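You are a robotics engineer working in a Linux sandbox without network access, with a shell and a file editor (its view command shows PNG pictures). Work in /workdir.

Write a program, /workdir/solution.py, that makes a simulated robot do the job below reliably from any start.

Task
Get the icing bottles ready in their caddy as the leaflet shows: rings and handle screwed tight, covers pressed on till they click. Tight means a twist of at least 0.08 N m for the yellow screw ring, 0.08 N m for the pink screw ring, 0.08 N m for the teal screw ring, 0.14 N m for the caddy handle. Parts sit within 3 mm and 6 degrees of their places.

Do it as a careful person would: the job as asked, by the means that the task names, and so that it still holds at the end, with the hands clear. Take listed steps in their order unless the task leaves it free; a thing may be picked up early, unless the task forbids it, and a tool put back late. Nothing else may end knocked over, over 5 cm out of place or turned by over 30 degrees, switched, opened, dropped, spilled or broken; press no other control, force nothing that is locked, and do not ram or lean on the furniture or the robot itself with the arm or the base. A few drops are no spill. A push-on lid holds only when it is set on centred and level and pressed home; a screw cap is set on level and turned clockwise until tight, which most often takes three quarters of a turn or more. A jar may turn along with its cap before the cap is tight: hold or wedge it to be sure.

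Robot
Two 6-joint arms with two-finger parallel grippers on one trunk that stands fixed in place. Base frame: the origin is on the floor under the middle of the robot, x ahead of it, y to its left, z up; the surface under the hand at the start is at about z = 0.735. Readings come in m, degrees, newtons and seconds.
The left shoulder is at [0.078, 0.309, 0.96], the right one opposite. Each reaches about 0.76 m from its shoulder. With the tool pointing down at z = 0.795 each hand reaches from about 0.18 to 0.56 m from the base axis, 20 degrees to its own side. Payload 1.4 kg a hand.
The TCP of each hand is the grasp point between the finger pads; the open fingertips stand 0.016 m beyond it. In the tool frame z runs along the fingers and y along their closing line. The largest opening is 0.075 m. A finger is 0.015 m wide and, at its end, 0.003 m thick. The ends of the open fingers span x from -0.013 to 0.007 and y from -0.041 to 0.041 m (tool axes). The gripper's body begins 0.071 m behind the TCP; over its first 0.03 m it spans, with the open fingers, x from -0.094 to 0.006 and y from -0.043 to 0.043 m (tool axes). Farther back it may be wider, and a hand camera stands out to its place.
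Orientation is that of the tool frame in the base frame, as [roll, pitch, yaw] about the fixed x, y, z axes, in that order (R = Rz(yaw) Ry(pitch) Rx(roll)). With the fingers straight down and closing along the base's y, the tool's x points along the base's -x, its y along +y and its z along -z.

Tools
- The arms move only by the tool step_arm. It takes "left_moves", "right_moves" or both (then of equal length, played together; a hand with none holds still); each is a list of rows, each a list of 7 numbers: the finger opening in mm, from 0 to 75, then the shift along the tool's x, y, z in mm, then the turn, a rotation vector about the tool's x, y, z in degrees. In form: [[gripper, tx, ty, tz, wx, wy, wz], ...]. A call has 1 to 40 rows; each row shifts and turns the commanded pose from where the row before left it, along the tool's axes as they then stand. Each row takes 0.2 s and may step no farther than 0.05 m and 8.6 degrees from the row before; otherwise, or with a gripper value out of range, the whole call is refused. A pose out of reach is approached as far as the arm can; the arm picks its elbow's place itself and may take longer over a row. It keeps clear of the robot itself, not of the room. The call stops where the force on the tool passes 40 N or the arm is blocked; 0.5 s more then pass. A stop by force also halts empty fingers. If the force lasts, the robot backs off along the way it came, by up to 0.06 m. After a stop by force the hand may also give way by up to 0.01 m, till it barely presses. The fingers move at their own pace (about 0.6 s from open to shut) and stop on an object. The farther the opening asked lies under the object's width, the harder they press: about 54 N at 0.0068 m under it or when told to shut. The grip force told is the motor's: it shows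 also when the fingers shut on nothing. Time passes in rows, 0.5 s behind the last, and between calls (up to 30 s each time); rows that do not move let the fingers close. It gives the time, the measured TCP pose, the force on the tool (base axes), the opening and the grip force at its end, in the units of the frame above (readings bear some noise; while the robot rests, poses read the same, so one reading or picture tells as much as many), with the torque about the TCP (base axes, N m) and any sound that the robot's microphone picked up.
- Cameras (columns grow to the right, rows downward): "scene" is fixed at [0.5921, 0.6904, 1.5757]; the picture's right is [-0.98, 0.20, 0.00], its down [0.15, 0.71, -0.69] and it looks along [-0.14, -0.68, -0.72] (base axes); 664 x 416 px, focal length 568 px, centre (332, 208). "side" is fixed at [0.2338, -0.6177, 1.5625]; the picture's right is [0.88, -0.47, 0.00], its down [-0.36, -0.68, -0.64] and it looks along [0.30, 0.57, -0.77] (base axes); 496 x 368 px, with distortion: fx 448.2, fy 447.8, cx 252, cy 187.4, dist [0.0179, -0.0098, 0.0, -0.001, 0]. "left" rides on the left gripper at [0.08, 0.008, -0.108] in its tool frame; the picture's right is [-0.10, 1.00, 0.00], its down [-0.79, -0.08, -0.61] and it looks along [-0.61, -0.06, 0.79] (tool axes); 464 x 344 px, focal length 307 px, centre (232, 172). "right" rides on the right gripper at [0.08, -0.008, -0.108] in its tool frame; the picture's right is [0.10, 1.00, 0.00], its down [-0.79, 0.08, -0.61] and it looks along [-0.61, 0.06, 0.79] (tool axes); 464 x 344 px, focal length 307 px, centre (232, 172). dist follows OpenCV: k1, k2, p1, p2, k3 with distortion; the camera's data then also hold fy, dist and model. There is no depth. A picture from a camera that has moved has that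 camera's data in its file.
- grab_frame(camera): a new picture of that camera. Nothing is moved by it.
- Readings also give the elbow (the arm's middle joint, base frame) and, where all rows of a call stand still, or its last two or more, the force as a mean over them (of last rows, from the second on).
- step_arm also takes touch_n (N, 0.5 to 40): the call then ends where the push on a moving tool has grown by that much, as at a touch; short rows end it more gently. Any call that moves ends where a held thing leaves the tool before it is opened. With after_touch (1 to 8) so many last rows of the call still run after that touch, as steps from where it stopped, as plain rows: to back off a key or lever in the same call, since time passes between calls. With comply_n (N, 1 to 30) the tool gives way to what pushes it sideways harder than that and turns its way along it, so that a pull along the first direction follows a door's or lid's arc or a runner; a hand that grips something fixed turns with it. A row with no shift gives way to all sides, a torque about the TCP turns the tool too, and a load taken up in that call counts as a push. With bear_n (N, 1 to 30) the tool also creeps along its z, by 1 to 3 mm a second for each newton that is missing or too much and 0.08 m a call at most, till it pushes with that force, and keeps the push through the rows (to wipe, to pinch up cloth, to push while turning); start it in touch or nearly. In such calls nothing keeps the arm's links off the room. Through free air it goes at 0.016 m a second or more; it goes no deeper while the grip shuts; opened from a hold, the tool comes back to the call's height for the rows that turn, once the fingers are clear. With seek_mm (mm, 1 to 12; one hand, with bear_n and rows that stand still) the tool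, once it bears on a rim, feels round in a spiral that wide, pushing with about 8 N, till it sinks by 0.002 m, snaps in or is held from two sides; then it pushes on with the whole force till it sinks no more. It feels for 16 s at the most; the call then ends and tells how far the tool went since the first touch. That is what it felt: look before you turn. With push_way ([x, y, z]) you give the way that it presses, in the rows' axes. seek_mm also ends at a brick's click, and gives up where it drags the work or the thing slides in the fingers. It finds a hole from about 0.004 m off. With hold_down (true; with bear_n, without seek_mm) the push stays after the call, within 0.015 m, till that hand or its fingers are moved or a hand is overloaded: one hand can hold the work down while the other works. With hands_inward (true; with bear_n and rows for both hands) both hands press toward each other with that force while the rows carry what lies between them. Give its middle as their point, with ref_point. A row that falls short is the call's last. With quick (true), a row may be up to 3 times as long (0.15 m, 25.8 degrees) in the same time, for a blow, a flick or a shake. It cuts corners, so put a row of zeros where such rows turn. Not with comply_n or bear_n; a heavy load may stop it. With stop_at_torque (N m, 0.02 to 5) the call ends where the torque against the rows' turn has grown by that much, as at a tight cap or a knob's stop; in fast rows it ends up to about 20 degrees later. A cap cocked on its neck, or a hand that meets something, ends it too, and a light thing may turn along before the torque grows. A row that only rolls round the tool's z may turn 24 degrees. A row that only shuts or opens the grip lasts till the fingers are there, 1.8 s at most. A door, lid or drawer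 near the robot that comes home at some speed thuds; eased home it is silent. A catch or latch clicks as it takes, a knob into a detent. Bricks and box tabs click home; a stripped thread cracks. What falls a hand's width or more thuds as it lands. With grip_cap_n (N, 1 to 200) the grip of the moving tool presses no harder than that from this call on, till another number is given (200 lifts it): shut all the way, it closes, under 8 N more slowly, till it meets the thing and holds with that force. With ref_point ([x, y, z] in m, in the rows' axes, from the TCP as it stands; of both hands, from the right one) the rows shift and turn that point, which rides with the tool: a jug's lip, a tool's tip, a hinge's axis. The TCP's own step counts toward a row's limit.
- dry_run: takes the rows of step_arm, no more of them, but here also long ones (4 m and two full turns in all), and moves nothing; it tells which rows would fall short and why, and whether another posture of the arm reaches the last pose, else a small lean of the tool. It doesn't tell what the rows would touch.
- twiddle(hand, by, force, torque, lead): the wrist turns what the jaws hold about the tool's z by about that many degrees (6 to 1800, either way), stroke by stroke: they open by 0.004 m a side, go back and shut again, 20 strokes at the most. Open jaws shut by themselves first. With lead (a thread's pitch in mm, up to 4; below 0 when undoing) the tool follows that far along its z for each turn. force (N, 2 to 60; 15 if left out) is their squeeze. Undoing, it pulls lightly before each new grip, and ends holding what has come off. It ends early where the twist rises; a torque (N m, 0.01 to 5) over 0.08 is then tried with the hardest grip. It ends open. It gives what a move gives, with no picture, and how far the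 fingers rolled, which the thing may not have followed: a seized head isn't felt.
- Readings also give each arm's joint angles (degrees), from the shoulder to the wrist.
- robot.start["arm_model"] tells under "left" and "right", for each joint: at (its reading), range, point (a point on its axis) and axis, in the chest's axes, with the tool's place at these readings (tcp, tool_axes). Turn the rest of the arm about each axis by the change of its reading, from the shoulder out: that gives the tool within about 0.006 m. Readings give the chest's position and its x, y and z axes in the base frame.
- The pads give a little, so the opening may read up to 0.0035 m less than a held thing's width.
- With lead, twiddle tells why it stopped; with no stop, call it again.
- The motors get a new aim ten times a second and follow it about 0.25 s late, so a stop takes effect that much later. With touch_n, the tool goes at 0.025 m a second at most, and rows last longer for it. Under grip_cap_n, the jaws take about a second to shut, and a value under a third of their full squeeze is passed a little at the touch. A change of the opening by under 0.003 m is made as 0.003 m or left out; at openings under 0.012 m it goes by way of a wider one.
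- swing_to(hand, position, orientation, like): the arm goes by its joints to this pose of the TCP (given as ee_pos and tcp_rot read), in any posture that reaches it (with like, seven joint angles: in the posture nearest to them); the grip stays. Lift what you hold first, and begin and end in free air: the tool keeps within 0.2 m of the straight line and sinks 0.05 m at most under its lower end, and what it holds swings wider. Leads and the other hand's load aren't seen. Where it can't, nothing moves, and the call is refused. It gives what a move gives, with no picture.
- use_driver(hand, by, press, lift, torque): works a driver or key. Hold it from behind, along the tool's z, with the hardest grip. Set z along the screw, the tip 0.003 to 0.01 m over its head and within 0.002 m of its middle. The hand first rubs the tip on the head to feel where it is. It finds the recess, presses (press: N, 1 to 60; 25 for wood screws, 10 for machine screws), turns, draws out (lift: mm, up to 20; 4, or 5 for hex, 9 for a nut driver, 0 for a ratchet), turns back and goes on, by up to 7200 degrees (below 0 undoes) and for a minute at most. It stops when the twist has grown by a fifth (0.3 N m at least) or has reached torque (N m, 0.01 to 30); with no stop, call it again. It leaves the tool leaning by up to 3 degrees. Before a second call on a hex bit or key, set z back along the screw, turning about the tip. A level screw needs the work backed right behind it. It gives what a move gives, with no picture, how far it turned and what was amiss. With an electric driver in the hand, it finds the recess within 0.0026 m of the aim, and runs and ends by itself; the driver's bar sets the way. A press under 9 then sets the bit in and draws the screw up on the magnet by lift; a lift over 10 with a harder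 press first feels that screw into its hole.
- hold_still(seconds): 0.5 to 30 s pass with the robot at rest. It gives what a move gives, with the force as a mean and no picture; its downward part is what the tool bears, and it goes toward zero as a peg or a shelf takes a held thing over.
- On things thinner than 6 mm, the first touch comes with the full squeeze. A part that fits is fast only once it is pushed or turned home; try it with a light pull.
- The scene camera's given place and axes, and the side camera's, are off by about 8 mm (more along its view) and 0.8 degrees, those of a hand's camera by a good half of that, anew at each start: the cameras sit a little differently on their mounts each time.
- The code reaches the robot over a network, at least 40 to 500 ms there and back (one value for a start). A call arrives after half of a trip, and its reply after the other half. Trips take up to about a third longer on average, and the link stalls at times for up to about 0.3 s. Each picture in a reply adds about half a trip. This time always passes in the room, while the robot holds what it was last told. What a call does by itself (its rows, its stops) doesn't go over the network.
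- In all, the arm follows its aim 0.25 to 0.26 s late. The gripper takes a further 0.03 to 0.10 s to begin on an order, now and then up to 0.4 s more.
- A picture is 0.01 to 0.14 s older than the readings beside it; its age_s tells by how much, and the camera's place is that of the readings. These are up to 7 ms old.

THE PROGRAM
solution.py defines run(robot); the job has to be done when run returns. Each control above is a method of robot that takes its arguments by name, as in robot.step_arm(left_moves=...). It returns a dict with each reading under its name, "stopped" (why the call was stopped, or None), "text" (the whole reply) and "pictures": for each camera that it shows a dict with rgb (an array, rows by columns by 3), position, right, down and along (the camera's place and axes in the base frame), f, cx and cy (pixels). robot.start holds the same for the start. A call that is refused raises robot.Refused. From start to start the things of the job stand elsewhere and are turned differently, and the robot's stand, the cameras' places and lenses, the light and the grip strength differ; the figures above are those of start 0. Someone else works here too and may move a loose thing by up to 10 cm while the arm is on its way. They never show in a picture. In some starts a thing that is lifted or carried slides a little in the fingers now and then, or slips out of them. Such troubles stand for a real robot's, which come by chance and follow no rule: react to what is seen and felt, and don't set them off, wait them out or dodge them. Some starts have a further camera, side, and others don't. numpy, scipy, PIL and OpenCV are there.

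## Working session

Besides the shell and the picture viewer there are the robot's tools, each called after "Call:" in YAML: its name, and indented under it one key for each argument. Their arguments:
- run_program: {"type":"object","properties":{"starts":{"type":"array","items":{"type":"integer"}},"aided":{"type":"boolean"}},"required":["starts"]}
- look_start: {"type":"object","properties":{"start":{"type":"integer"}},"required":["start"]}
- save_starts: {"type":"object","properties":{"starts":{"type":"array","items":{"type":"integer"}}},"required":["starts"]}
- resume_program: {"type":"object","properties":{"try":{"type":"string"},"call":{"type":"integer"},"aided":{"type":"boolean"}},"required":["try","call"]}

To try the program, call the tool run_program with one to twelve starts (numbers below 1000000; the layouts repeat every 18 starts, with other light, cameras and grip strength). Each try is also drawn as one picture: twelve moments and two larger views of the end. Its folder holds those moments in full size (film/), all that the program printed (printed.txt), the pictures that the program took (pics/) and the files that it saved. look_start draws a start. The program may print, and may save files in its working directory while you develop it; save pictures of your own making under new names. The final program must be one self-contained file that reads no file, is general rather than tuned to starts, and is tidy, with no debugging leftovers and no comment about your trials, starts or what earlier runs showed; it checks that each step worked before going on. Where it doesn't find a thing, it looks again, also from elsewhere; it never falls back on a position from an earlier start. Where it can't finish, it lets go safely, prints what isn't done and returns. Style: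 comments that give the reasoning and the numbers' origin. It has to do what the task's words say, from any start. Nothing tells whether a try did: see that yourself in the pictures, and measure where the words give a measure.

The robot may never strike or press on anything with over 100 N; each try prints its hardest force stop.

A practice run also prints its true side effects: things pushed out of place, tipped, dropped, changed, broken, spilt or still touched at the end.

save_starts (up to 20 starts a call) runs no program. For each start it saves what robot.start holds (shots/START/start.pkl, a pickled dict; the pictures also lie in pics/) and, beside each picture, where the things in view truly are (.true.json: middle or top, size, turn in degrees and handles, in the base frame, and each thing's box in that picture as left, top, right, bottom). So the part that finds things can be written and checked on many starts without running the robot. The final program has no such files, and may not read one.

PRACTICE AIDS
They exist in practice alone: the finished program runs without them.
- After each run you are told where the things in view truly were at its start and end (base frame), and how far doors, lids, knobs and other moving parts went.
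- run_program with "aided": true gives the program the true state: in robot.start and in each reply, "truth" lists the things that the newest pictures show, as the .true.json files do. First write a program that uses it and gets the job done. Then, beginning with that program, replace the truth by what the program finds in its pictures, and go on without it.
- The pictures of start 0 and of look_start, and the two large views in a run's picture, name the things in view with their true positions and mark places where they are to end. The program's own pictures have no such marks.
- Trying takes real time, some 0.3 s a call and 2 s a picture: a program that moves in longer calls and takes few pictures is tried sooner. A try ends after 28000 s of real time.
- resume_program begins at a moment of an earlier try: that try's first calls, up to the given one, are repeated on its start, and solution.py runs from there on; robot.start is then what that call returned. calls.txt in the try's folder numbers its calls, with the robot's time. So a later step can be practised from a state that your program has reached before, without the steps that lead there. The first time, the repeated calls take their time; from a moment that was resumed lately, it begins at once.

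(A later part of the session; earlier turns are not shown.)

```bash
cd /workdir; cat src/i_work.py
```

```text
# ---------------------------------------------------------------- looking at the work

class Lost(Trouble):
    """A part isn't where it was believed to be."""

    def __init__(self, part):
        super().__init__(f"the {part.name} is not where it was")
        self.part = part


# An outline that is in its right place is mostly borne out by 0.25 to 0.7; on the bare table by under 0.1.
BORNE_OUT, REFUTED = 0.17, 0.09


def examine(room, pictures, parts, reaches=(12, 8, 5, 3, 2)):
    """Fit parts to pictures. Returns for each how well its outline is borne out, 0 to 1; 0.2 if it is out of sight."""
    pairs = [(pic, part) for part in parts for pic in pictures]
    support = fit(pairs, room.parts + [arm.tool for arm in room.arms], reaches)
    say_fit(room, pairs, support)
    points = np.reshape([(s.sum(), len(s)) for s in support], (len(parts), -1, 2)).sum(1)
    return dict(zip(parts, (points[:, 0] + 2) / (points[:, 1] + 10)))


def watch(room, arm, target, postures):
    """Bring the other hand's camera to where it sees a point from the side, clear of the arm in the given postures."""
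    other = room.other(arm)
    other.opening = FULL_OPENING
    q, eyes = room.views(other, target, 120, np.arange(0.18, 0.56, 0.03))
    moves = 0.4 * np.abs(q - other.q).max(1) + 0.7
    seen = apply(inv(other.T @ other.camera.local), target)
    if other.width > 0.07 and (np.abs(seen[:2] * 307 - np.array([0, -45]) * seen[Z]) < np.array([45, 45]) * seen[Z]).all():
        q, eyes, moves = np.vstack([q, other.q]), np.vstack([eyes, apply(other.T, other.camera.local[:3, 3])]), np.r_[moves, 0]
    distance, way = norm(eyes - target), unit(eyes - target)
    line = np.concatenate([target + way[:, None] * np.arange(0.035, 0.2, 0.012)[:, None], np.zeros((len(q), 14, 1))], 2)
    hand = np.vstack([arm_balls(arm.chain, arm.q), carried(arm.T, finger_balls(arm.width))])
    free = np.minimum(gap_to_posts(line, room.posts()), gap_between(line, hand))
    own = unit(apply(arm.T, arm.camera.local[:3, 3]) - target)
    cost = distance / 0.1 + 3 * (way @ own) ** 2 + 6 * (way[:, Z] - 0.4) ** 2 + 4 * ramp(-free, -0.02, 0.005) + moves
    busy = bulk_of(arm, postures).reshape(-1, 4)
    for k in np.argsort(cost)[:1500]:
        balls = bulk_of(other, q[k])
        if (norm(balls[:, None, :3] - busy[:, :3]) - balls[:, 3:] - busy[:, 3]).min() > ARM_GAP:
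            legs = room.route(other, q[k]) if moves[k] else []
            if all(room.apart(other, leg) for leg in legs):
                say('  watch d %.2f angle %.0f elev %.0f free %.0f cost %.1f' % (distance[k], np.arccos(way[k] @ own) / DEG, np.arcsin(way[k, Z]) / DEG, free[k] / MM, cost[k]), len(legs))
                return room.follow(other, legs)
    raise Trouble("the other hand found no place to watch from")


def look_at_seat(room, seat, reaches=(12, 8, 5, 3, 2)):
    """Fit a part that is at or over its seat, and what bears the seat, to both hands' pictures."""
    caddy = room.parts[0]
    caddy.parent.expect((1, 1, 0.2), (0, 0, 0.6))
    return examine(room, [arm.snap() for arm in room.arms], [seat.part, caddy] + seat.stack, reaches)


def borne_by(part, base):
    """Whether a part is the base or sits on it, directly or by way of others."""
    return part is base or isinstance(part, Frame) and borne_by(part.parent, base)


def find_again(room, part):
    """Look for a part near where it last was, then all over the table, in any way that it may rest."""
    last = part.middle
    riders = [other for other in room.parts if borne_by(other, part)]
    others = [other for other in room.parts if other not in riders and all(other is not arm.load for arm in room.arms)]
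    # Until it is found it may stand anywhere within the 10 cm by which things get moved.
    room.doubts = [(*last[:2], *last[:2], 0.1 + part.width / 2, top_of(riders))]
    pictures = []
    for low, high, count in ((last - 0.13, last + 0.13, 4), (last - 0.16, last + 0.16, 4), ((0.2, -0.5), (0.79, 0.51), 14)):
        pictures += look_over(room, cells_in(low, high, 0.03), count, [pic.eye for pic in pictures])
        with held_fast(pic.frame.parent for pic in pictures):
            found = candidates(pictures, part.kind, part.colour, others, range(len(RESTS[part.kind])))
        say('  find', part.name, [('%.2f' % s, p.rest, p.middle / MM) for s, p in found[:3]], tstr(room.arms[0].robot, part))
        # What the map has as a fixture isn't it, and a find far off has to be a clear one.
        found = [(score - 0.15 * ramp(norm(find.middle - last), 0.15, 0.3), find) for score, find in found
                 if part.kind == "brush" or gap_to_posts(np.r_[find.middle[:2], TABLE_Z, 0][None], room.fixtures) > 0]
        score, find = max(found, key=lambda entry: entry[0], default=(0, None))
        if score > ENOUGH[part.kind]:
            room.doubts, part.fresh = [], True
            return part.lay(find.parent.local, find.rest)
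    raise Trouble(f"the {part.name} was not found again")


# ---------------------------------------------------------------- taking and leaving parts

# A cover is pressed home by friction, and the handle is carried by its end, so these get the hardest grip (N).
SQUEEZE = {"bottle": 30, "nozzle": 30, "ring": 25, "cover": 50, "handle": 50, "brush": 30}


def above(arm, T, distance):
    return raised(arm.chain, arm.chain.ik(T), T[Z, 3] + distance)


def rise(arm, distance):
    path = raised(arm.chain, arm.q, arm.T[Z, 3] + distance)
    return len(path) > 1 and arm.drive(paced(arm.chain, path, 0.5))


def top_of(parts):
    return max(post[5] for part in parts for post in part.posts)


def reach_for(room, arm, part, tool, width, stack=()):
    """Bring the open fingers round a part from above, correcting the aim by pictures. Returns the aim in the part's frame."""
    hold = inv(part.T) @ tool
    arm.opening = width + 2 * FINGER_GAP
    path = above(arm, tool, top_of([part, *stack]) - tool[Z, 3] + 0.03)
    room.make_way(arm, path)
    room.travel(arm, path[-1])
    part.shade()
    for first in (True, False):
        if part.rest is not None:
            part.parent.expect((2, 2, 0.3), part.parent.sigma[3:] / DEG)
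        support = examine(room, [arm.snap()], [part, *stack], (12, 8, 5, 3, 2) if first else (6, 4, 2))[part]
        # What was found only just now, or sits in the caddy, gets the benefit of the doubt.
        if support < (BORNE_OUT if first and part.rest is not None and not part.fresh else REFUTED):
            raise Lost(part)
        if first:
            arm.go(shift(0, 0, 8 * MM) @ part.T @ hold, 0.4, learn=True)
    part.fresh = False
    arm.line_up(part.T @ hold, PADS, 1.2 * MM)
    arm.drop(shift(0, 0, -MM) @ part.T @ hold, PADS)
    say('  at', (part.T @ hold - arm.T)[:3, 3] / MM, arm.force)
    return hold


def grip(arm, width, squeeze):
    """Shut the fingers, and tell whether they met something of this width. The pads give by up to 3.5 mm."""
    arm.set_fingers(0, grip_cap_n=squeeze)
    if squeeze > 24 or abs(arm.width - width + MM) > 2 * MM: say('  grip width %.1f of %.1f force %.1f' % (arm.width / MM, width / MM, arm.reply[arm.hand + '_grip_force']))
    return abs(arm.width - width + MM) < 3.5 * MM


def pick_up(room, seat, plan):
    arm, part = plan.arm, seat.part
    say('pick', part.name, arm.hand, 'lean %.0f cost %.1f rest %s' % (np.arccos(-plan.tool[Z, Z]) / DEG, plan.cost, plan.rest))
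    hold = reach_for(room, arm, part, plan.tool, plan.width, seat.stack if part.rest is None else [])
    if not grip(arm, plan.width, SQUEEZE[part.kind]):
        raise Lost(part)
    # The pads centre the part and square it up; it keeps only its offset in their plane.
    pads = shift(*PADS)
    offset = step_of(inv(arm.T @ pads) @ part.T @ hold @ pads) * (1, 0, 1, 0, 1, 0)
    part.attach(Frame(pads @ nudge(offset), arm.tool), inv(hold @ pads))
    arm.load, arm.load_width = part, arm.width
    rise(arm, 0.05)
    look_in_hand(room, arm)


def loosen(arm):
    """Let the next fit slide and swivel the held part between the pads, if it is still there."""
    if arm.width < arm.load_width - 5 * MM:
        raise Lost(arm.load)
    arm.load.parent.expect((2.5, 0.3, 2.5), (0.7, 4, 0.7))


def look_in_hand(room, arm):
    """Find how the held part sits between the pads. It may have slid, so a poor fit is tried again from farther off."""
    part, picture = arm.load, arm.snap()
    loosen(arm)
    best = examine(room, [picture], [part])[part], part.parent.local
    if best[0] < 0.25:
        start = part.parent.local
        for step in np.vstack([np.eye(6), -np.eye(6)])[[0, 2, 4, 6, 8, 10]] * np.repeat([5 * MM, 12 * DEG], 3):
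            part.parent.local = start @ nudge(step)
            loosen(arm)
            best = max(best, (examine(room, [picture], [part])[part] - 0.05, part.parent.local), key=lambda entry: entry[0])
        part.parent.local = best[1]
    say('  in hand', step_of(inv(shift(*PADS)) @ part.parent.local) / U6, 'width %.1f' % (arm.width / MM), '%.2f' % best[0])


def open_fingers(arm):
    arm.set_fingers(min(FULL_OPENING, arm.width + 2 * FINGER_GAP))


def withdraw(arm, parts):
    rise(arm, top_of(parts) - arm.T[Z, 3] + 0.035)


def put_down(room, arm, plan):
    part = arm.load
    room.travel(arm, above(arm, plan.tool, 0.018)[-1])
    look_in_hand(room, arm)
    goal = plan.then @ inv(arm.in_hand)
    arm.go([shift(0, 0, 6 * MM) @ goal, shift(0, 0, -3 * MM) @ goal], 0.15)
    say('  put down', step_of(part.T @ inv(plan.then))[3:] / DEG, (part.T - plan.then)[:3, 3] / MM, arm.force)
    lies = RESTS[part.kind][plan.rest][0][X, Z] > 0.5
    part.lay(shift(*part.T[:2, 3], TABLE_Z) @ turn(Z, bearing(part.T[:3, Z if lies else X])), plan.rest)
    arm.load = None
    open_fingers(arm)
    withdraw(arm, [part])
    if examine(room, [arm.snap()], [part])[part] < REFUTED:
        raise Lost(part)


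def fetch(room, seat):
    """Take a part, by way of the table if need be, until it is held in a way that suits its seat."""
    for _ in range(10):
        plan = Plan(room, seat.part, seat)
        if not plan.arm.load:
            pick_up(room, seat, plan)
        elif plan.rest is None:
            return plan
        else:
            put_down(room, plan.arm, plan)
    raise Trouble(f"the {seat.part.name} could not be turned into a fitting grip")


# ---------------------------------------------------------------- setting a part into its seat

# The fits leave under 1 mm of play and have no chamfer, and the arm lands up to 3 mm off. So these parts go in tilted (deg),
# with the low edge of the foot (mm from the axis) set back (mm) from the wall that it will be slid against.
LEAD_IN = {"bottle": (9, 26.5, 4.5), "brush": (12, 5.5, 2.5), "nozzle": (10, 8.3, -2.2)}
# Where to aim (mm, ahead and to the left of the hand) on each try, in case the pictures are off in the same way each time.
AIMS = [(0, 0), (0, 0), (-1.5, 0), (1.5, 0), (0, 1.5), (0, -1.5)]


def lead_in(room, arm, seat, heading):
    """The tilted pose relative to the upright one, and the slide toward the wall, in the direction that suits the arm."""
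    if seat.part.kind not in LEAD_IN:
        return np.eye(4), np.eye(4)
    tilt, edge, back = LEAD_IN[seat.part.kind]
    # A bottle leads with a corner. Round parts tilt about the closing line, round which they are also least surely known.
    ways = turn(Z, np.arange(45, 360, 90) * DEG if seat.part.kind == "bottle" else heading + np.array([math.pi, 0]))
    leads = ways @ shift((edge - back) * MM) @ turn(Y, tilt * DEG) @ shift(-edge * MM) @ inv(ways)
    tools = seat.T @ shift(0, 0, seat.rim) @ leads @ inv(arm.in_hand)
    costs = pose_costs(arm, tools, np.full(len(ways), arm.width), room.posts([seat.part] + seat.stack), 0.015)
    slides = ways @ shift(back * MM) @ inv(ways)
    # On meeting something a leaning hand gives way forward, which helps a slide that goes forward too.
    best = (costs - 300 * (inv(turn(Z, heading)) @ slides)[:, X, 3] * (seat.part.kind != "bottle")).argmin()
    say('  lead', best, costs)
    return leads[best], slides[best]


def hover(room, arm, seat, entry):
    """Set the held part just above the entry pose, as seen from two sides."""
    part, caddy = arm.load, room.parts[0]
    for last in (False, False, False, True):
        loosen(arm)
        support = look_at_seat(room, seat)
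        if support[caddy] < REFUTED:
            raise Lost(caddy)
        if support[part] < BORNE_OUT:
            look_in_hand(room, arm)
        off = step_of(inv(entry.T) @ part.T)
        say('  over', off / U6, 'grip', part.parent.offset() / U6)
        if last or norm(off[:2]) < 3 * MM and 3 * MM < off[Z] < 12 * MM and norm(off[3:]) < 1.5 * DEG:
            return
        arm.go(shift(0, 0, 7 * MM) @ entry.T @ inv(arm.in_hand), 0.3, learn=True)


def enter(room, arm, seat, aim, lead, slide):
    """Lower the part from where it hovers. Returns whether it got past the rim and down."""
    part, from_part = arm.load, inv(arm.in_hand)

    def tool(level, pose=np.eye(4)):
        return seat.T @ aim @ shift(0, 0, level) @ pose @ from_part

    if seat.depth > seat.rim:
        # The nozzle's cone leads the way.
        arm.go(tool(seat.rim + 6 * MM), 0.15, learn=True)
    elif part.kind != "bottle":
        foot = arm.in_hand[:3, 3]
        ok = arm.line_up(tool(seat.rim - MM, lead), foot, 0.5 * MM)
        arm.drop(tool(seat.rim - 3 * MM, lead), foot)
        say('  dropped', ok, step_of(inv(seat.T @ shift(0, 0, seat.rim) @ lead) @ part.T) / U6, arm.force, tstr(arm.robot, part, True))
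    if part.kind in LEAD_IN:
        if part.kind == "bottle":
            arm.go([tool(seat.rim + 2 * MM, lead), tool(seat.rim - 4 * MM, lead)], 0.1)
        arm.go([tool(seat.rim - 5 * MM, slide @ slide @ lead), tool(max(seat.rim - 11 * MM, -MM), slide)], 0.15)
        say('  slid', step_of(inv(seat.T) @ part.T) / U6, arm.force, tstr(arm.robot, part, True))
        if (part.T - seat.T)[Z, 3] > seat.rim - 1.5 * MM:
            return False
    arm.go(tool(-2 * MM), 0.1)
    arm.press(3)
    say('  entered', step_of(inv(seat.T) @ part.T) / U6, arm.force, tstr(arm.robot, part, True))
    loosen(arm)
    look_at_seat(room, seat, (6, 4, 2))
    off = step_of(inv(seat.T) @ part.T)
    say('  seen', off / U6)
    return off[Z] < {"ring": 6 * MM, "cover": 6 * MM}.get(part.kind, seat.rim * 0.55) and norm(off[:2]) < 4 * MM


def insert(room, seat, plan):
    """Carry the held part to its seat and set it in. The fingers stay shut."""
    arm, part = plan.arm, seat.part
    seat.local = seat.local @ turn(Z, bearing((inv(seat.T) @ plan.then)[:3, X]))
    heading = bearing((inv(seat.T) @ plan.tool)[:3, Y]) - math.pi / 2
    lead, slide = lead_in(room, arm, seat, heading)
    entry = Frame(shift(0, 0, seat.depth) @ lead, seat)
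    path = np.vstack([above(arm, plan.tool, seat.depth + 0.06)[::2], above(arm, entry.T @ inv(arm.in_hand), 0.018)])
    room.make_way(arm, path)
    room.travel(arm, path[-1])
    watch(room, arm, apply(seat.T, UP * (seat.depth + 0.012)), path)
    for ahead, left in np.multiply(AIMS, MM):
        hover(room, arm, seat, entry)
        if enter(room, arm, seat, turn(Z, heading) @ shift(ahead, left) @ turn(Z, -heading), lead, slide):
            part.attach(seat, np.eye(4), 0.6, (0.7, 0.7, 1.5 * (part.kind == "bottle")))
            arm.load, seat.turned, seat.fast = None, 0.0, not seat.thread and part.kind != "cover"
            return
        say('  NO ENTRY')
        rise(arm, (entry.T - part.T)[Z, 3] + 0.008)
    raise Trouble(f"the {part.name} did not go in")


# ---------------------------------------------------------------- screwing and pressing

# With this squeeze (N) the pads slip at about 0.3 N m: over twice what is asked, and under the 0.4 N m that turns the caddy.
TWIST_SQUEEZE = {"ring": 15, "handle": 22}
# A running thread reads as under 0.1 N m, one at its end as 0.2 to 0.35.
TIGHT = 0.16
# A cover clicks at 20 to 25 N.
PRESSES = (22, 26, 30, 34)


def about(part, angles):
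    """Clockwise turns about the upright through a part's middle."""
    axis = shift(*part.middle)
    return axis @ turn(Z, -np.asarray(angles)) @ inv(axis)


def regrip(room, seat):
    """Put open fingers round a part in its seat, where the hand can turn it farthest with ease. Returns arm, hold and angle."""
    part = seat.part
    along, width, pad = GRIPS[part.kind][0]
    headings, options = np.arange(180, -180, -5) * DEG, []
    posts, grip_point = room.posts([part] + seat.stack), apply(part.T, UP * along * MM)
    for arm in room.arms:
        for lean in np.arange(0, 61, 5) * DEG:
            tools = shift(*grip_point) @ leaning(headings, lean) @ shift(*np.multiply(pad, -MM))
            cost = pose_costs(arm, tools, np.full(len(tools), width * MM), posts, 0.02)
            for steps in (6, 10, 14, 18, 24, 30) if seat.thread else (1,):
                worst = np.lib.stride_tricks.sliding_window_view(cost, steps + 1).max(1)
                options.append((worst.min() + 30 / steps, arm, tools[worst.argmin()], steps * 5 * DEG))
    cost, arm, tool, angle = min(options, key=lambda option: option[0])
    say('  regrip', arm.hand, 'lean %.0f angle %.0f cost %.1f' % (np.arccos(-tool[Z, Z]) / DEG, angle / DEG, cost))
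    if np.isinf(cost):
        raise Trouble(f"no way was found to grip the {part.name} in its place")
    room.make_way(arm, arm.chain.ik(about(part, np.linspace(0, angle, 8)) @ tool))
    return arm, reach_for(room, arm, part, tool, width * MM, seat.stack), angle


def stroke(arm, seat, angle):
    """Turn the gripped part by an angle, or until it is tight. Near the thread's end it goes in short bits.

    Pads that slip on for over 60 degrees creep off the part, so two bits in a row against the stop are all it gets.
    """
    part, start, done, hard = seat.part, arm.T, 0.0, False
    while done < angle - DEG and not seat.fast:
        bit = min(angle - done, 20 * DEG if hard else max(20 * DEG, seat.thread - 40 * DEG - seat.turned))
        turns = about(part, np.linspace(done, done + bit, 2 + int(bit / (5 * DEG)))[1:])
        goals = shift(0, 0, (arm.T - start)[Z, 3]) @ turns @ start
        if not arm.go(goals, 0.8, bear=2):
            raise Trouble(f"turning the {part.name} was stopped: {arm.reply['stopped']}")
        done, seat.turned = done + bit, seat.turned + bit
        part.local = part.prior = shift(*part.local[:2, 3], -seat.travel * min(1, seat.turned / seat.thread))
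        # The twist shows in the wrist's torque, and in how far the soft wrist trails: 0.15 N m a degree.
        trail = step_of(arm.T @ inv(goals[-1]))[5]
        twist = (arm.reply[arm.hand + "_wrist_torque"][Z] + 0.15 * trail / DEG) / 2
        say('   turn %.0f trail %.1f M %.2f twist %.2f' % (seat.turned / DEG, trail / DEG, arm.reply[arm.hand + "_wrist_torque"][Z], twist), (goals[-1] - arm.T)[:3, 3] / MM, tstr(arm.robot, part, True), tstr(arm.robot, seat.parent, True)[-17:], arm.reply.get('heard') or '')
        seat.fast, hard = hard and twist > TIGHT, twist > TIGHT
    arm.drive([arm.q])
    return done


def screw(room, seat):
    part = seat.part
    arm, hold, angle = regrip(room, seat)
    give_up = max(seat.turned, seat.thread) + 400 * DEG
    while not seat.fast:
        if seat.turned > give_up or not grip(arm, GRIPS[part.kind][0][1] * MM, TWIST_SQUEEZE[part.kind]):
            raise Trouble(f"the {part.name} did not come tight")
        done = stroke(arm, seat, angle)
        open_fingers(arm)
        if not seat.fast:
            arm.go(about(part, np.linspace(done, 0, 16)[1:]) @ part.T @ hold, 1.0, learn=True)
    return arm


def press_home(arm, seat):
    """Press the gripped cover down, harder each time, until it clicks."""
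    start = arm.T
    for force in PRESSES:
        arm.press(force)
        say('   press', force, (arm.T - start)[:3, 3] / MM, step_of(arm.T @ inv(start))[3:] / DEG, tstr(arm.robot, seat.part, True), arm.reply.get('heard'), arm.reply['stopped'])
        seat.fast = any(word in str(arm.reply.get("heard")) for word in ("snap", "click"))
        if seat.fast or arm.stopped:
            break
        arm.go(shift(0, 0, (arm.T - start)[Z, 3]) @ start, 0.1)
```

```bash
cd /workdir; cat src/j_job.py; cat v5.py
```

```text
# ---------------------------------------------------------------- the job

def inspect(room, arm, seat):
    """Check from two sides that a part sits in its seat. One that only perches there is noted as loose, to be taken again."""
    part = seat.part
    watch(room, arm, part.middle, arm.q[None])
    meant, play = part.local, part.sigma
    part.expect(3, (4, 4, 4 * (part.kind == "bottle")))
    support = look_at_seat(room, seat)[part]
    off = step_of(inv(meant) @ part.local)
    say('  final', off / U6, '%.2f' % support, tstr(arm.robot, part, True))
    amiss = support < REFUTED or off[Z] > 4 * MM or norm(off[:2]) > 4 * MM or norm(off[3:]) > 9 * DEG
    if amiss and not seat.thread and part.kind != "cover":
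        part.attach(Frame(part.T), np.eye(4), 1, (2, 2, 0))
        raise Lost(part) if support < REFUTED else Trouble(f"the {part.name} sits askew")
    part.local = part.prior = meant
    part.sigma = play
    if amiss and seat.thread:
        seat.fast = False
        raise Trouble(f"the {part.name} stopped short of its thread's end")


def mount(room, seat):
    """Put one part into its seat and make it fast, going on from however far that has got."""
    part, arm = seat.part, None
    if not seat.filled:
        plan = fetch(room, seat)
        arm = plan.arm
        insert(room, seat, plan)
        if seat.thread:
            room.make_way(arm, arm.joints_for(about(part, np.linspace(0, FIRST_STROKE, 4)) @ arm.T))
            stroke(arm, seat, FIRST_STROKE)
        elif not seat.fast:
            press_home(arm, seat)
        open_fingers(arm)
        withdraw(arm, [part] + seat.stack)
    if not seat.fast:
        if seat.thread:
            arm = screw(room, seat)
        else:
            arm = regrip(room, seat)[0]
            if grip(arm, GRIPS[part.kind][0][1] * MM, SQUEEZE[part.kind]):
                press_home(arm, seat)
            open_fingers(arm)
        withdraw(arm, [part] + seat.stack)
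    if not seat.fast:
        raise Trouble(f"the {part.name} did not click")
    inspect(room, arm or min(room.arms, key=lambda arm: norm(arm.T[:3, 3] - part.middle)), seat)


def recover(room, trouble):
    """After a trouble: see what the hands really hold, and find what has gone missing."""
    lost = [trouble.part] if isinstance(trouble, Lost) else []
    for arm in room.arms:
        if arm.load:
            arm.set_fingers(0)
            if arm.width < arm.load_width - 5 * MM:
                part, arm.load = arm.load, None
                lost = [part.lay(shift(*part.middle[:2], TABLE_Z), 0)] + [other for other in lost if other is not part]
        if not arm.load and arm.opening == 0 and arm.width > 3 * MM:
            open_fingers(arm)
    for part in lost:
        if part.rest is not None or not isinstance(part.parent, Seat):
            find_again(room, part)


def persist(room, seat):
    """Mount a part, trying anew after each trouble."""
    trouble = None
    for _ in range(8):
        try:
            if trouble:
                recover(room, trouble)
            return mount(room, seat)
        except Trouble as new_trouble:
            trouble = new_trouble
            say('TROUBLE', trouble, [a.reply['stopped'] for a in room.arms], tstr(room.arms[0].robot, seat.part, True))
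    raise trouble


def stand_down(room):
    """Set down what is still held, and take both hands clear of the work."""
    for arm in room.arms:
        try:
            room.travel(arm, room.home(arm))
        except Trouble as trouble:
            print(trouble)


def run(robot):
    room, seats = Room(robot), None
    try:
        missing = survey(room)
        if missing:
            raise Trouble("not found: " + ", ".join(missing))
        seats = seats_in_order(room.parts)
        while seats:
            say_step(room, seats)
            persist(room, seats[0])
            seats.pop(0)
        print("Done: every part is in its place, screwed tight or clicked on.")
    except Trouble as trouble:
        print(f"Not done: {', '.join(seat.part.name for seat in seats) if seats else 'anything'}; {trouble}.")
    stand_down(room)
from v3 import *
import time
def state_of(pairs): return [(u,u.local) for pic,b in pairs for u,_ in pic.frame.unknowns()+b.unknowns()]
def locate(room,pics,part,context,sw=2.5,base=0.12,pw=0.5,reach=(8,5,3,2),multi=True,fing=True,ts=1.5,gs=2.5):
    grip=part.parent; others=room.parts+[a.tool for a in room.arms]
    grip.parent.expect(ts,0.15); grip.expect((gs,0.3,gs),(0.7,sw,0.7))
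    ctx=[(p,b) for b in context for p in pics]; own=[(p,part) for p in pics]
    if fing: ctx+=[(p,grip.parent) for p in pics if p.frame.parent is not grip.parent]
    if ctx: fit(ctx,others,(12,8,5,3,2))
    L=norm(apply(part.local,part.balls[:,:3])).max()+0.02
    steps=[np.zeros(6)]+[np.eye(6)[a]*s*MM/(L if a==4 else 1) for a in (0,2,4) for s in ((-4,4,-8,8)+((-12,12) if a==4 else ()))]*multi
    st=state_of(own); best=(-1e9,)
    for step in steps:
        for u,l in st: u.local=l
        grip.correct(step)
        with held_fast([p.frame.parent for p in pics]+[a.tool for a in room.arms if not a.load]):
            S=np.concatenate(fit(own,others,reach))
        z=grip.offset()/grip.sigma
        score=(S-base).sum()-pw*np.sum(np.log1p(z**2/4)*4)
        if score>best[0]: best=(score,grip.local)
    grip.local=best[1]
    S=fit(own+ctx,others,(3,2))
    return best[0],[(s.mean() if len(s) else 0,len(s)) for s in S[:len(pics)]]
def rel(room,part,truth,arm):
    e=err(room,part,truth); h=bearing(arm.T[:3,Y])-math.pi/2; return np.r_[turn(Z,-h)[:3,:3]@e[:3],e[3]]
if __name__=='__main__':
    kw=eval('dict(%s)'%(sys.argv[2] if len(sys.argv)>2 else '')); E={}; t0=time.time()
    for run,n,kind,first,k in cases():
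        if kind not in sys.argv[1] or k>1: continue
        g=sit(run,first)[2][0].parent.local
        room,pics,parts,reaches,truth=sit(run,n); part=parts[0]; arm=[a for a in room.arms if a.load][0]
        part.parent.local=g; r=locate(room,pics,part,parts[1:],**kw); e=rel(room,part,truth,arm); E.setdefault(kind,[]).append(e)
        if norm(e[:2])>2.2 or abs(e[2])>2.5 or abs(e[3])>3.5: print(kind,'%d:%d'%(run,n),e,'score %.0f'%r[0],' '.join('%.2f(%d)'%x for x in r[1]),'grip',(part.parent.offset()/U6)[[0,2,4]])
    for kind,e in E.items(): print(kind,len(e),'mean',np.nanmean(e,0),'sd',np.nanstd(e,0).round(2).tolist())
    print('%.0f s'%(time.time()-t0))
```

```bash
cd /workdir; cat src/a_geo.py src/c_arm.py
```

```text
import math
from contextlib import contextmanager

import cv2
import numpy as np
from scipy.spatial import ConvexHull
from scipy.spatial.transform import Rotation

MM = 0.001
DEG = math.pi / 180
TABLE_Z = 0.735
UP = np.array([0.0, 0.0, 1.0])
X, Y, Z = 0, 1, 2


class Trouble(Exception):
    """A step didn't work out; it is tried anew from what a fresh look shows."""


# ---------------------------------------------------------------- poses (4x4, also in stacks)

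def unit(v):
    return np.asarray(v, float) / np.linalg.norm(v, axis=-1, keepdims=True)


def norm(v):
    return np.linalg.norm(v, axis=-1)


def wrap(angle, period=2 * math.pi):
    return (angle + period / 2) % period - period / 2


def shift(x=0, y=0, z=0):
    T = np.zeros(np.broadcast(x, y, z).shape + (4, 4)) + np.eye(4)
    T[..., X, 3], T[..., Y, 3], T[..., Z, 3] = x, y, z
    return T


def turn(axis, angle):
    T = np.zeros(np.shape(angle) + (4, 4)) + np.eye(4)
    i, j = (axis + 1) % 3, (axis + 2) % 3
    T[..., i, i] = T[..., j, j] = np.cos(angle)
    T[..., j, i] = np.sin(angle)
    T[..., i, j] = -T[..., j, i]
    return T


def nudge(step):
    """The pose for a shift and a rotation vector."""
    T = shift(*step[:3])
    T[:3, :3] = cv2.Rodrigues(np.asarray(step[3:], float))[0]
    return T


def step_of(T):
    """The shift and the rotation vector of a pose."""
    return np.concatenate([T[..., :3, 3], Rotation.from_matrix(T[..., :3, :3]).as_rotvec()], -1)


def inv(T):
    return np.linalg.inv(T)


def apply(T, points):
    origin = T[..., :3, 3] if np.ndim(points) == 1 else T[..., None, :3, 3]
    return np.asarray(points) @ T[..., :3, :3].swapaxes(-1, -2) + origin


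def grid(*axes):
    """Every combination of the given values, as one flat array per axis."""
    return [a.ravel() for a in np.meshgrid(*axes, indexing="ij")]


def bearing(v):
    return np.arctan2(v[..., Y], v[..., X])


TOOL_DOWN = turn(Y, math.pi)


def leaning(heading, lean):
    """The tool with its closing line level and its fingers leaning from straight down toward heading."""
    return turn(Z, heading) @ turn(Y, -np.asarray(lean)) @ TOOL_DOWN


# ---------------------------------------------------------------- the arms' kinematics

# Link sizes and joint ranges as robot.start["arm_model"] gives them.
UPPER, FORE, FORE_BEND = 0.264, math.hypot(0.245, 0.06), math.atan2(0.06, 0.245)
LOW = np.radians([-148, -88, 2, -88, 2, -118])
HIGH = np.radians([173, 118, 175, 88, 178, 118])
TURRET, SHOULDER, ELBOW, PITCH, SWING, ROLL = range(6)


class Chain:
    """An arm's six joints. side is 1 for the right arm and -1 for the left."""

    def __init__(self, side):
        self.side, self.base, self.zero = side, shift(0.06, -0.3 * side, 0.96), np.zeros(6)
        self.tcp = np.array([-0.044, 0, -0.1663])

    def links(self, q):
        """The frames after each joint, and last the tool's."""
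        s, q = self.side, q + self.zero
        frames = [self.base @ turn(Z, s * q[..., 0])]
        for link in (shift(0.02) @ turn(Y, q[..., 1]),
                     shift(0, 0, UPPER) @ turn(Y, q[..., 2] - math.pi / 2),
                     shift(0.245, 0, 0.06) @ turn(Y, q[..., 3] - math.pi / 2),
                     shift(0, 0, -0.074) @ turn(X, -s * (q[..., 4] - math.pi / 2)),
                     turn(Z, -s * q[..., 5]),
                     shift(*self.tcp) @ TOOL_DOWN):
            frames.append(frames[-1] @ link)
        return frames

    def fk(self, q):
        return self.links(q)[-1]

    def ik(self, T):
        """Joint angles for a tool pose, elbow up; NaN where it is out of reach."""
        T = inv(self.base) @ T
        w = apply(T, self.tcp)
        azimuth = bearing(w)
        M = turn(Z, -azimuth) @ T @ TOOL_DOWN
        pitch = np.arctan2(M[..., 0, 2], M[..., 2, 2])
        swing = -np.arcsin(np.clip(M[..., 1, 2], -1, 1))
        roll = np.arctan2(M[..., 1, 0], M[..., 1, 1])
        out, up = norm(w[..., :2]) - 0.02 + 0.074 * np.sin(pitch), w[..., Z] + 0.074 * np.cos(pitch)
        c = (out ** 2 + up ** 2 - UPPER ** 2 - FORE ** 2) / (2 * UPPER * FORE)
        bend = np.arccos(np.where(np.abs(c) <= 1, c, np.nan))
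        shoulder = np.arctan2(out, up) - np.arctan2(FORE * np.sin(bend), UPPER + FORE * np.cos(bend))
        elbow, s = bend + FORE_BEND, self.side
        q = [s * azimuth, shoulder, elbow, math.pi + pitch - shoulder - elbow, math.pi / 2 - s * swing, -s * roll]
        return np.stack(q, -1) - self.zero

    def twists(self, q):
        """Motion of the tool per radian of each joint: rows 0-2 the shift at the origin, rows 3-5 the turn."""
        frames, s = self.links(q), self.side
        axes = np.array([k * f[:3, i] for f, i, k in zip(frames, (Z, Y, Y, Y, X, Z), (s, 1, 1, 1, -s, -s))])
        return np.vstack([np.cross([f[:3, 3] for f in frames[:6]], axes).T, axes.T])

    def jacobian(self, q, point):
        """Shift of a point that rides on the tool (rows 0-2) and turn (rows 3-5), per radian of each joint."""
        twists = self.twists(q)
        return np.vstack([twists[:3] + np.cross(twists[3:].T, point).T, twists[3:]])


def joint_room(q):
    """How far the nearest joint is from its limit, or the elbow from straight (rad); below 0 if out of reach."""
    # The wrist's pitch lags more and more over the last degrees of its range, so these don't count.
    high = HIGH - 5 * DEG * (np.arange(6) == PITCH)
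    room = np.minimum(np.minimum(q - LOW, high - q).min(-1), (q[..., ELBOW] - FORE_BEND - 8 * DEG) / 2)
    return np.nan_to_num(room, nan=-1.0)


# ---------------------------------------------------------------- the hand

FULL_OPENING = 75 * MM
# The point between the pads (mm, tool axes) that is put on a part's axis: well inside the pads for a bottle, and
# 7 to 9 mm above the lowest corner of the fingers for things that are taken close over the table.
DEEP, SHALLOW, TIP = (-4, 0, 2), (0.5, 0, 9), (2, 0, 13)
PADS = np.multiply(SHALLOW, MM)
# A finger's outline as (x, thickness, z) in the tool's axes, mm, measured in the hand cameras' pictures.
FINGER_EDGE = [(-56.2, 2.7, -40), (-39.4, 1.55, -22), (-18, 0.1, 1.9), (-4.85, 0, 15.9), (6, 0, 16), (6, 2.8, 16),
               (6.1, 7.55, -11), (6.3, 23.25, -49)]
FINGER_TIP = [(x, t, z) for xs, thick, z in (((-5, 6), 2.8, 16), ((-29.5, 6), 7.6, -11)) for x in xs for t in (0, thick)]
FINGER_ROOT = ([(x, t, -10) for x in (-29, 6.3) for t in (-0.3, 7.9)] + [(6.3, 23.5, -49), (-66, 2, -49)]
               + [(x, t, -72) for x in (-94, 6.3) for t in (-0.3, 23.5)])
PALM = Piece([(x, y, z) for x in (-94, 7) for y in (-48, 48) for z in (-61, -100)], None)


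def hand_shape(opening):
    shape = [PALM]
    for s in (1, -1):
        edge, tip, root = ((np.array(points) + (0, opening / MM / 2, 0)) * (1, s, 1)
                           for points in (FINGER_EDGE[::s], FINGER_TIP, FINGER_ROOT))
        shape += [Piece(edge, "dark", line=True), Piece(tip, "dark"), Piece(root, None)]
    return shape


def camera_mount(side):
    along = unit([-0.6093, 0.0595 * side, 0.7907])
    right = unit(np.cross(along, UP))
    T = shift(0.08, -0.008 * side, -0.108)
    T[:3, :3] = np.column_stack([right, np.cross(along, right), along])
    return T


# For keeping clear of things the hand is a set of balls (x, y, z, radius). A finger is filled row by row:
# (z, x of its back edge, thickness). The palm, wrist and camera are drawn a few mm larger than they are.
FINGER_BALLS = MM * np.array([
    (x, thick / 2, z, thick / 2)
    for z, back, thick in ((14.6, -5, 2.8), (9, -11.5, 4), (2, -18, 5.2), (-5, -24, 6.4), (-12, -30, 8), (-22, -39, 12),
                           (-35, -51, 17.5), (-49, -68, 23))
    for x in np.linspace(6 - thick / 2, back + thick / 2, math.ceil((6 - back - thick) / max(8.2, 1.2 * thick)) + 1)])
BODY_BALLS = MM * np.array(
    [(x, y, -81, 23) for x in (-74, -44, -14) for y in (-28, 0, 28)]
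    + [(x, y, z, 12) for x in (-84, -4) for y in (-38, 38) for z in (-71, -90)]
    + [(-44, 0, z, 36) for z in (-120, -155, -190)]
    + [(x, 0, -120, 14) for x in (10, 35, 60)] + [(87, y, -117, 14) for y in (-7, 7)])


def finger_balls(opening):
    return np.vstack([(FINGER_BALLS + (0, opening / 2, 0, 0)) * (1, s, 1, 1) for s in (1, -1)])


def carried(T, balls):
    points = apply(T, balls[:, :3])
    return np.concatenate([points, np.broadcast_to(balls[:, 3:], points.shape[:-1] + (1,))], -1)


def arm_balls(chain, q):
    """Balls that cover the arm from the elbow to the palm."""
    frames = chain.links(q)
    forearm = np.array([(x, 0, 0.06, 0.045) for x in (0.02, 0.08, 0.135, 0.19, 0.245)])
    wrist = np.array([(0, 0, -0.04, 0.04), (0, 0, -0.074, 0.04)])
    return np.concatenate([carried(frames[2], forearm), carried(frames[3], wrist), carried(frames[6], BODY_BALLS)], -2)


# ---------------------------------------------------------------- moving one arm

# Friction lets each joint rest anywhere within a band about its command, and a moving joint trails at the band's edge.
# The band's middle and half width, from commands set against readings: a constant part, and a part per N m of load.
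BAND_MIDDLE = np.radians([(0, -0.16, -0.12, -0.05, 0, 0), (0, -0.014, 0, 0.16, 0, 0)])
BAND = np.radians([(0.45, 0.51, 1.12, 1.13, 1.05, 0.84), (0, 0.128, 0, 0.29, 0, 0)])
STIFFNESS = np.array([80.0, 80, 80, 10, 10, 10])
# Behind the motor, whose angle is read, each link has some play and sags under its weight (rad per N m).
PLAY = np.radians([0.185, 0.08, 0.015, 0.04, 0.135, 0.08])
SAG = np.radians([0, 0.066, 0.083, 0.344, 0.14, 0])
LINK_WEIGHTS = ((1, 13.7, (0, 0, 0.13)), (2, 9.8, (0.12, 0, 0.05)), (3, 4.4, (0, 0, -0.05)), (4, 3.9, (0, 0, -0.01)),
                (5, 5.9, (-0.005, 0, -0.08)))
ROW_SHIFT, ROW_TURN = 45 * MM, 8.2 * DEG


def weight_torques(chain, q):
    frames, twists = chain.links(q), chain.twists(q)
    torque = np.zeros(6)
    for k, weight, centre in LINK_WEIGHTS:
        torque[:k + 1] += (twists.T @ np.r_[-UP, np.cross(apply(frames[k], centre), -UP)])[:k + 1] * weight
    return torque


def stretch(chain, q):
    """How far the wrist is from the arm's upright axis, in units of 0.33 m."""
    return norm((chain.links(q)[3] - chain.base)[..., :2, 3]) / 0.33


def paced(chain, path, speed=1.0):
    """One posture a row along a path, starting gently and ending slowly so that no joint coasts past its aim."""
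    frames = chain.links(path)
    steps = step_of(inv(frames[6][:-1]) @ frames[6][1:])
    joint_steps = np.abs(np.diff(path, axis=0)) / (10 * DEG)
    # A stretched arm has more inertia and swings on after a stop, so its big joints go slower.
    big = np.maximum(norm(np.diff(frames[3][:, :3, 3], axis=0)) / ROW_SHIFT, joint_steps[:, :PITCH].max(1) / 1.5)
    rows = np.max([norm(steps[:, :3]) / ROW_SHIFT, norm(steps[:, 3:]) / ROW_TURN, joint_steps.max(1),
                   big * stretch(chain, path[1:]) ** 2 * min(1, 1.5 * speed)], 0)
    run = np.r_[0, np.cumsum(rows + 1e-9)]
    for n in range(1, 400):
        k = np.arange(n)
        strides = np.minimum(0.9 * speed, np.minimum(0.3 * 2.0 ** np.minimum(k, 9), 0.04 * 2.3 ** np.minimum(k[::-1], 9)))
        if strides.sum() >= run[-1]:
            break
    at = np.cumsum(strides) / strides.sum() * run[-1]
    return np.column_stack([np.interp(at, run, joint) for joint in path.T])


class Arm:
    """One arm, steered joint by joint. q and T are the posture and the tool's pose as they truly are, not as read."""

    def __init__(self, robot, hand, side):
        self.robot, self.hand, self.side = robot, hand, side
        self.chain, self.plain = TrueChain(side), Chain(side)
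        self.camera, self.gain = Frame(camera_mount(side), mm=(3, 3, 6), deg=0.4), np.ones(3)
        self.play, self.more_lag = np.zeros(6), np.zeros((2, 6))
        self.opening, self.load, self.load_width, self.sure, self.stopped = FULL_OPENING, None, 0.0, False, False
        self.partner, self.goal, self.bad_goals = None, None, []
        self.take_in(robot.start, np.eye(4))
        self.command = self.plain.fk(self.read)

    def take_in(self, reply, fix, reversal=None):
        """Note a reply. fix: what pictures added to the tool's pose. reversal: reading and play where joints last turned back."""
        self.reply, self.width = reply, reply[self.hand + "_width"]
        T = shift(*reply[self.hand + "_ee_pos"])
        T[:3, :3] = Rotation.from_euler("xyz", reply[self.hand + "_tcp_rot"], degrees=True).as_matrix()
        self.read = self.plain.ik(T)
        if reversal is not None:
            self.play = np.clip(reversal[1] - (self.read - reversal[0]), -PLAY, PLAY)
        self.q = self.read + self.play + SAG * weight_torques(self.plain, self.read)
        self.tool = Frame(fix, Posture(self.chain, self.q), hand_shape(self.width), mm=1.0, deg=0.15)
        if self.load:
            self.load.parent.parent = self.tool

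    @property
    def T(self):
        return self.tool.T

    @property
    def in_hand(self):
        return self.load.parent.local @ self.load.local

    @property
    def force(self):
        return np.array(self.reply[self.hand + "_contact_force"])

    def send(self, goals, **options):
        """Command tool poses, one a row. Rows are relative and the robot rounds them, so their rounded sum is kept."""
        rows = []
        for goal in goals:
            step = step_of(inv(self.command) @ goal)
            for left in range(max(1, math.ceil(max(norm(step[:3]) / 0.049, norm(step[3:]) / (8.5 * DEG)))), 0, -1):
                step = step_of(inv(self.command) @ goal) / left
                row = np.r_[(step[:3] / MM).round(1), (step[3:] / DEG).round(2)]
                rows.append([self.opening / MM] + row.tolist())
                self.command = self.command @ nudge(row * np.repeat([MM, DEG], 3))
        for first in range(0, len(rows), 40):
            try:
                reply = self.robot.step_arm(**{self.hand + "_moves": rows[first:first + 40]}, **options)
            except self.robot.Refused as refusal:
                self.stopped = True
                self.finish(self.robot.hold_still(seconds=0.5), None)
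                raise Trouble(f"a move was refused: {refusal}")
            self.stopped = bool(reply["stopped"]) or "out of reach" in reply["text"]
            if self.stopped:
                break
        return reply

    def finish(self, reply, reversal):
        self.take_in(reply, self.tool.local, reversal)
        if self.stopped:
            # A stop moves the commands of both hands to about where they are.
            self.partner.take_in(reply, self.partner.tool.local)
            for arm in (self, self.partner):
                arm.command, arm.sure = arm.plain.fk(arm.read), False

    def drive(self, postures, bear=0.0, learn=False, **options):
        """Go through postures, one a row, each joint commanded ahead by its lag. Returns whether nothing stopped it.

        bear is a downward force (N), for all rows or for each. With learn, what each joint ends short by is added to its lag.
        """
        if not self.sure:
            self.pin_command()
        q, read, play, way = self.q, self.read, self.play, np.zeros(6)
        reversal, commands = np.array([read, play]), []
        point = apply(inv(self.T), self.load.middle) if self.load else PADS
        lifts = (self.load.weight if self.load else 0) - np.broadcast_to(bear, len(postures))
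        for goal, lift in zip(postures, lifts):
            # Starting or reversing a joint costs more error than a thirtieth of a degree gains.
            asked = ((goal - q) * way > 0) | (np.abs(goal - q) > 0.03 * DEG)
            new_way = np.where(asked, np.sign(goal - q), way)
            reversal = np.where(new_way != way, [read, play], reversal)
            way, q, play = new_way, np.where(asked, goal, q), np.where(asked, -PLAY * new_way, play)
            torque = weight_torques(self.plain, q)
            read = q - SAG * torque - play
            middle = read + BAND_MIDDLE[0] + BAND_MIDDLE[1] * torque
            middle += lift * self.plain.jacobian(q, apply(self.plain.fk(q), point))[Z] / STIFFNESS
            lag = way * (BAND[0] + BAND[1] * np.abs(torque)) + ((way < 0) * self.more_lag[0] + (way > 0) * self.more_lag[1])
            commands.append(middle + lag)
        # Left at the edge of its band a joint slips on by fits, so the command ends well inside it.
        commands = np.clip(commands + [middle + 0.3 * lag] * 2, LOW + DEG, HIGH - DEG)
        commands[:, ELBOW] = np.maximum(commands[:, ELBOW], FORE_BEND + 3 * DEG)
        self.finish(self.send(self.plain.fk(commands), **options), reversal)
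        if learn and not self.stopped:
            self.more_lag += np.clip(read - self.read, -0.6 * DEG, 0.6 * DEG) * np.array([way < 0, way > 0])
        return not self.stopped

    def pin_command(self):
        """Command the present posture absolutely, after which the commanded pose is known exactly."""
        T = self.plain.fk(self.read)
        orientation = Rotation.from_matrix(T[:3, :3]).as_euler("xyz", degrees=True)
        try:
            reply = self.robot.swing_to(hand=self.hand, position=T[:3, 3].tolist(), orientation=orientation.tolist(),
                                        like=np.degrees(np.insert(self.read, 2, 0)).tolist())
        except self.robot.Refused:
            return
        self.command, self.sure, self.stopped = T, True, bool(reply["stopped"])
        self.finish(reply, (self.read, self.play))

    def aversion(self, q):
        """A cost for postures that are like one in which the present step has gone wrong."""
        return sum(2.0 * (np.abs(q - bad).max(-1) < 15 * DEG) for bad in self.bad_goals)

    def joints_for(self, T):
        return self.chain.ik(T @ inv(self.tool.local))

    def go(self, poses, speed, **options):
        """Take the tool straight from pose to pose, or as far as the arm reaches."""
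        path = [self.T]
        for T in np.reshape(poses, (-1, 4, 4)):
            step = step_of(inv(path[-1]) @ T)
            n = math.ceil(max(norm(step[:3]) / (10 * MM), norm(step[3:]) / (3 * DEG), 1))
            path += [path[-1] @ nudge(step * k / n) for k in range(1, n + 1)]
        path = self.joints_for(np.array(path))
        path = path[np.cumsum(np.isnan(path).any(1)) == 0]
        return len(path) > 1 and self.drive(paced(self.chain, path, speed), **options)

    def press(self, force):
        """Bear down on what is between the pads, gradually, and ease off again."""
        ramp_up = np.linspace(0, force, 2 + math.ceil(force / 4))[1:]
        forces = np.r_[ramp_up, force, force, ramp_up[::-1], 0]
        return self.drive([self.q] * len(forces), forces)

    def plan_drop(self, goal, point):
        """The turn of each joint that takes a point on the tool to where the goal has it, by shoulder and wrist alone."""
        joints, q = [SHOULDER, PITCH, SWING, ROLL], self.q.copy()
        for _ in range(3):
            T = self.chain.fk(q) @ self.tool.local
            miss = np.r_[apply(goal, point) - apply(T, point), step_of(goal @ inv(T))[5]]
            q[joints] += np.linalg.solve(self.chain.jacobian(q, apply(T, point))[np.ix_([0, 1, 2, 5], joints)], miss)
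        return q - self.q

    def line_up(self, goal, point, tolerance):
        """Set the wrist so that lowering the shoulder alone will take a point on the tool to its goal.

        The big joints move in jumps worth some millimetres. The wrist's land within 0.1 degree after a short run-up.
        """
        way = np.zeros(6)
        for _ in range(6):
            change = self.plan_drop(goal, point) * (np.arange(6) >= PITCH)
            lever = norm(self.chain.jacobian(self.q, apply(self.T, point))[:2].T)
            change *= np.abs(change) * np.maximum(lever, 0.04) > tolerance
            if not change.any():
                return True
            way = np.where(way == 0, np.sign(change), way)
            back = np.where(change == 0, 0, way * np.minimum(way * change - DEG, 0))
            run_up = [back / 2, back, back] * bool(back.any())
            ease = [back + (change - back) * k for k in (0.04, 0.4, 0.75, 0.92, 1)]
            if not self.drive(self.q + np.array(run_up + ease), learn=True):
                break
        return False

    def drop(self, goal, point, **options):
        """Lower the shoulder alone until the point is level with its goal."""
        change = self.plan_drop(goal, point) * (np.arange(6) == SHOULDER)
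        return self.drive(paced(self.chain, self.q + np.array([0 * change, change]), 0.1), **options)

    def settle(self):
        """Wait until the arm has stopped swinging."""
        for _ in range(4):
            before = self.T
            self.take_in(self.robot.hold_still(seconds=0.5), self.tool.local, (self.read, self.play))
            if norm((self.T - before)[:3, 3]) < 0.5 * MM:
                break

    def set_fingers(self, opening, **options):
        self.opening = opening
        self.finish(self.send([self.command] * 3, **options), (self.read, self.play))

    def snap(self):
        data = self.robot.grab_frame(camera=self.hand)["pictures"][self.hand]
        return Picture(data, Rider(self.camera, self.tool), [self.tool], self.gain)
```

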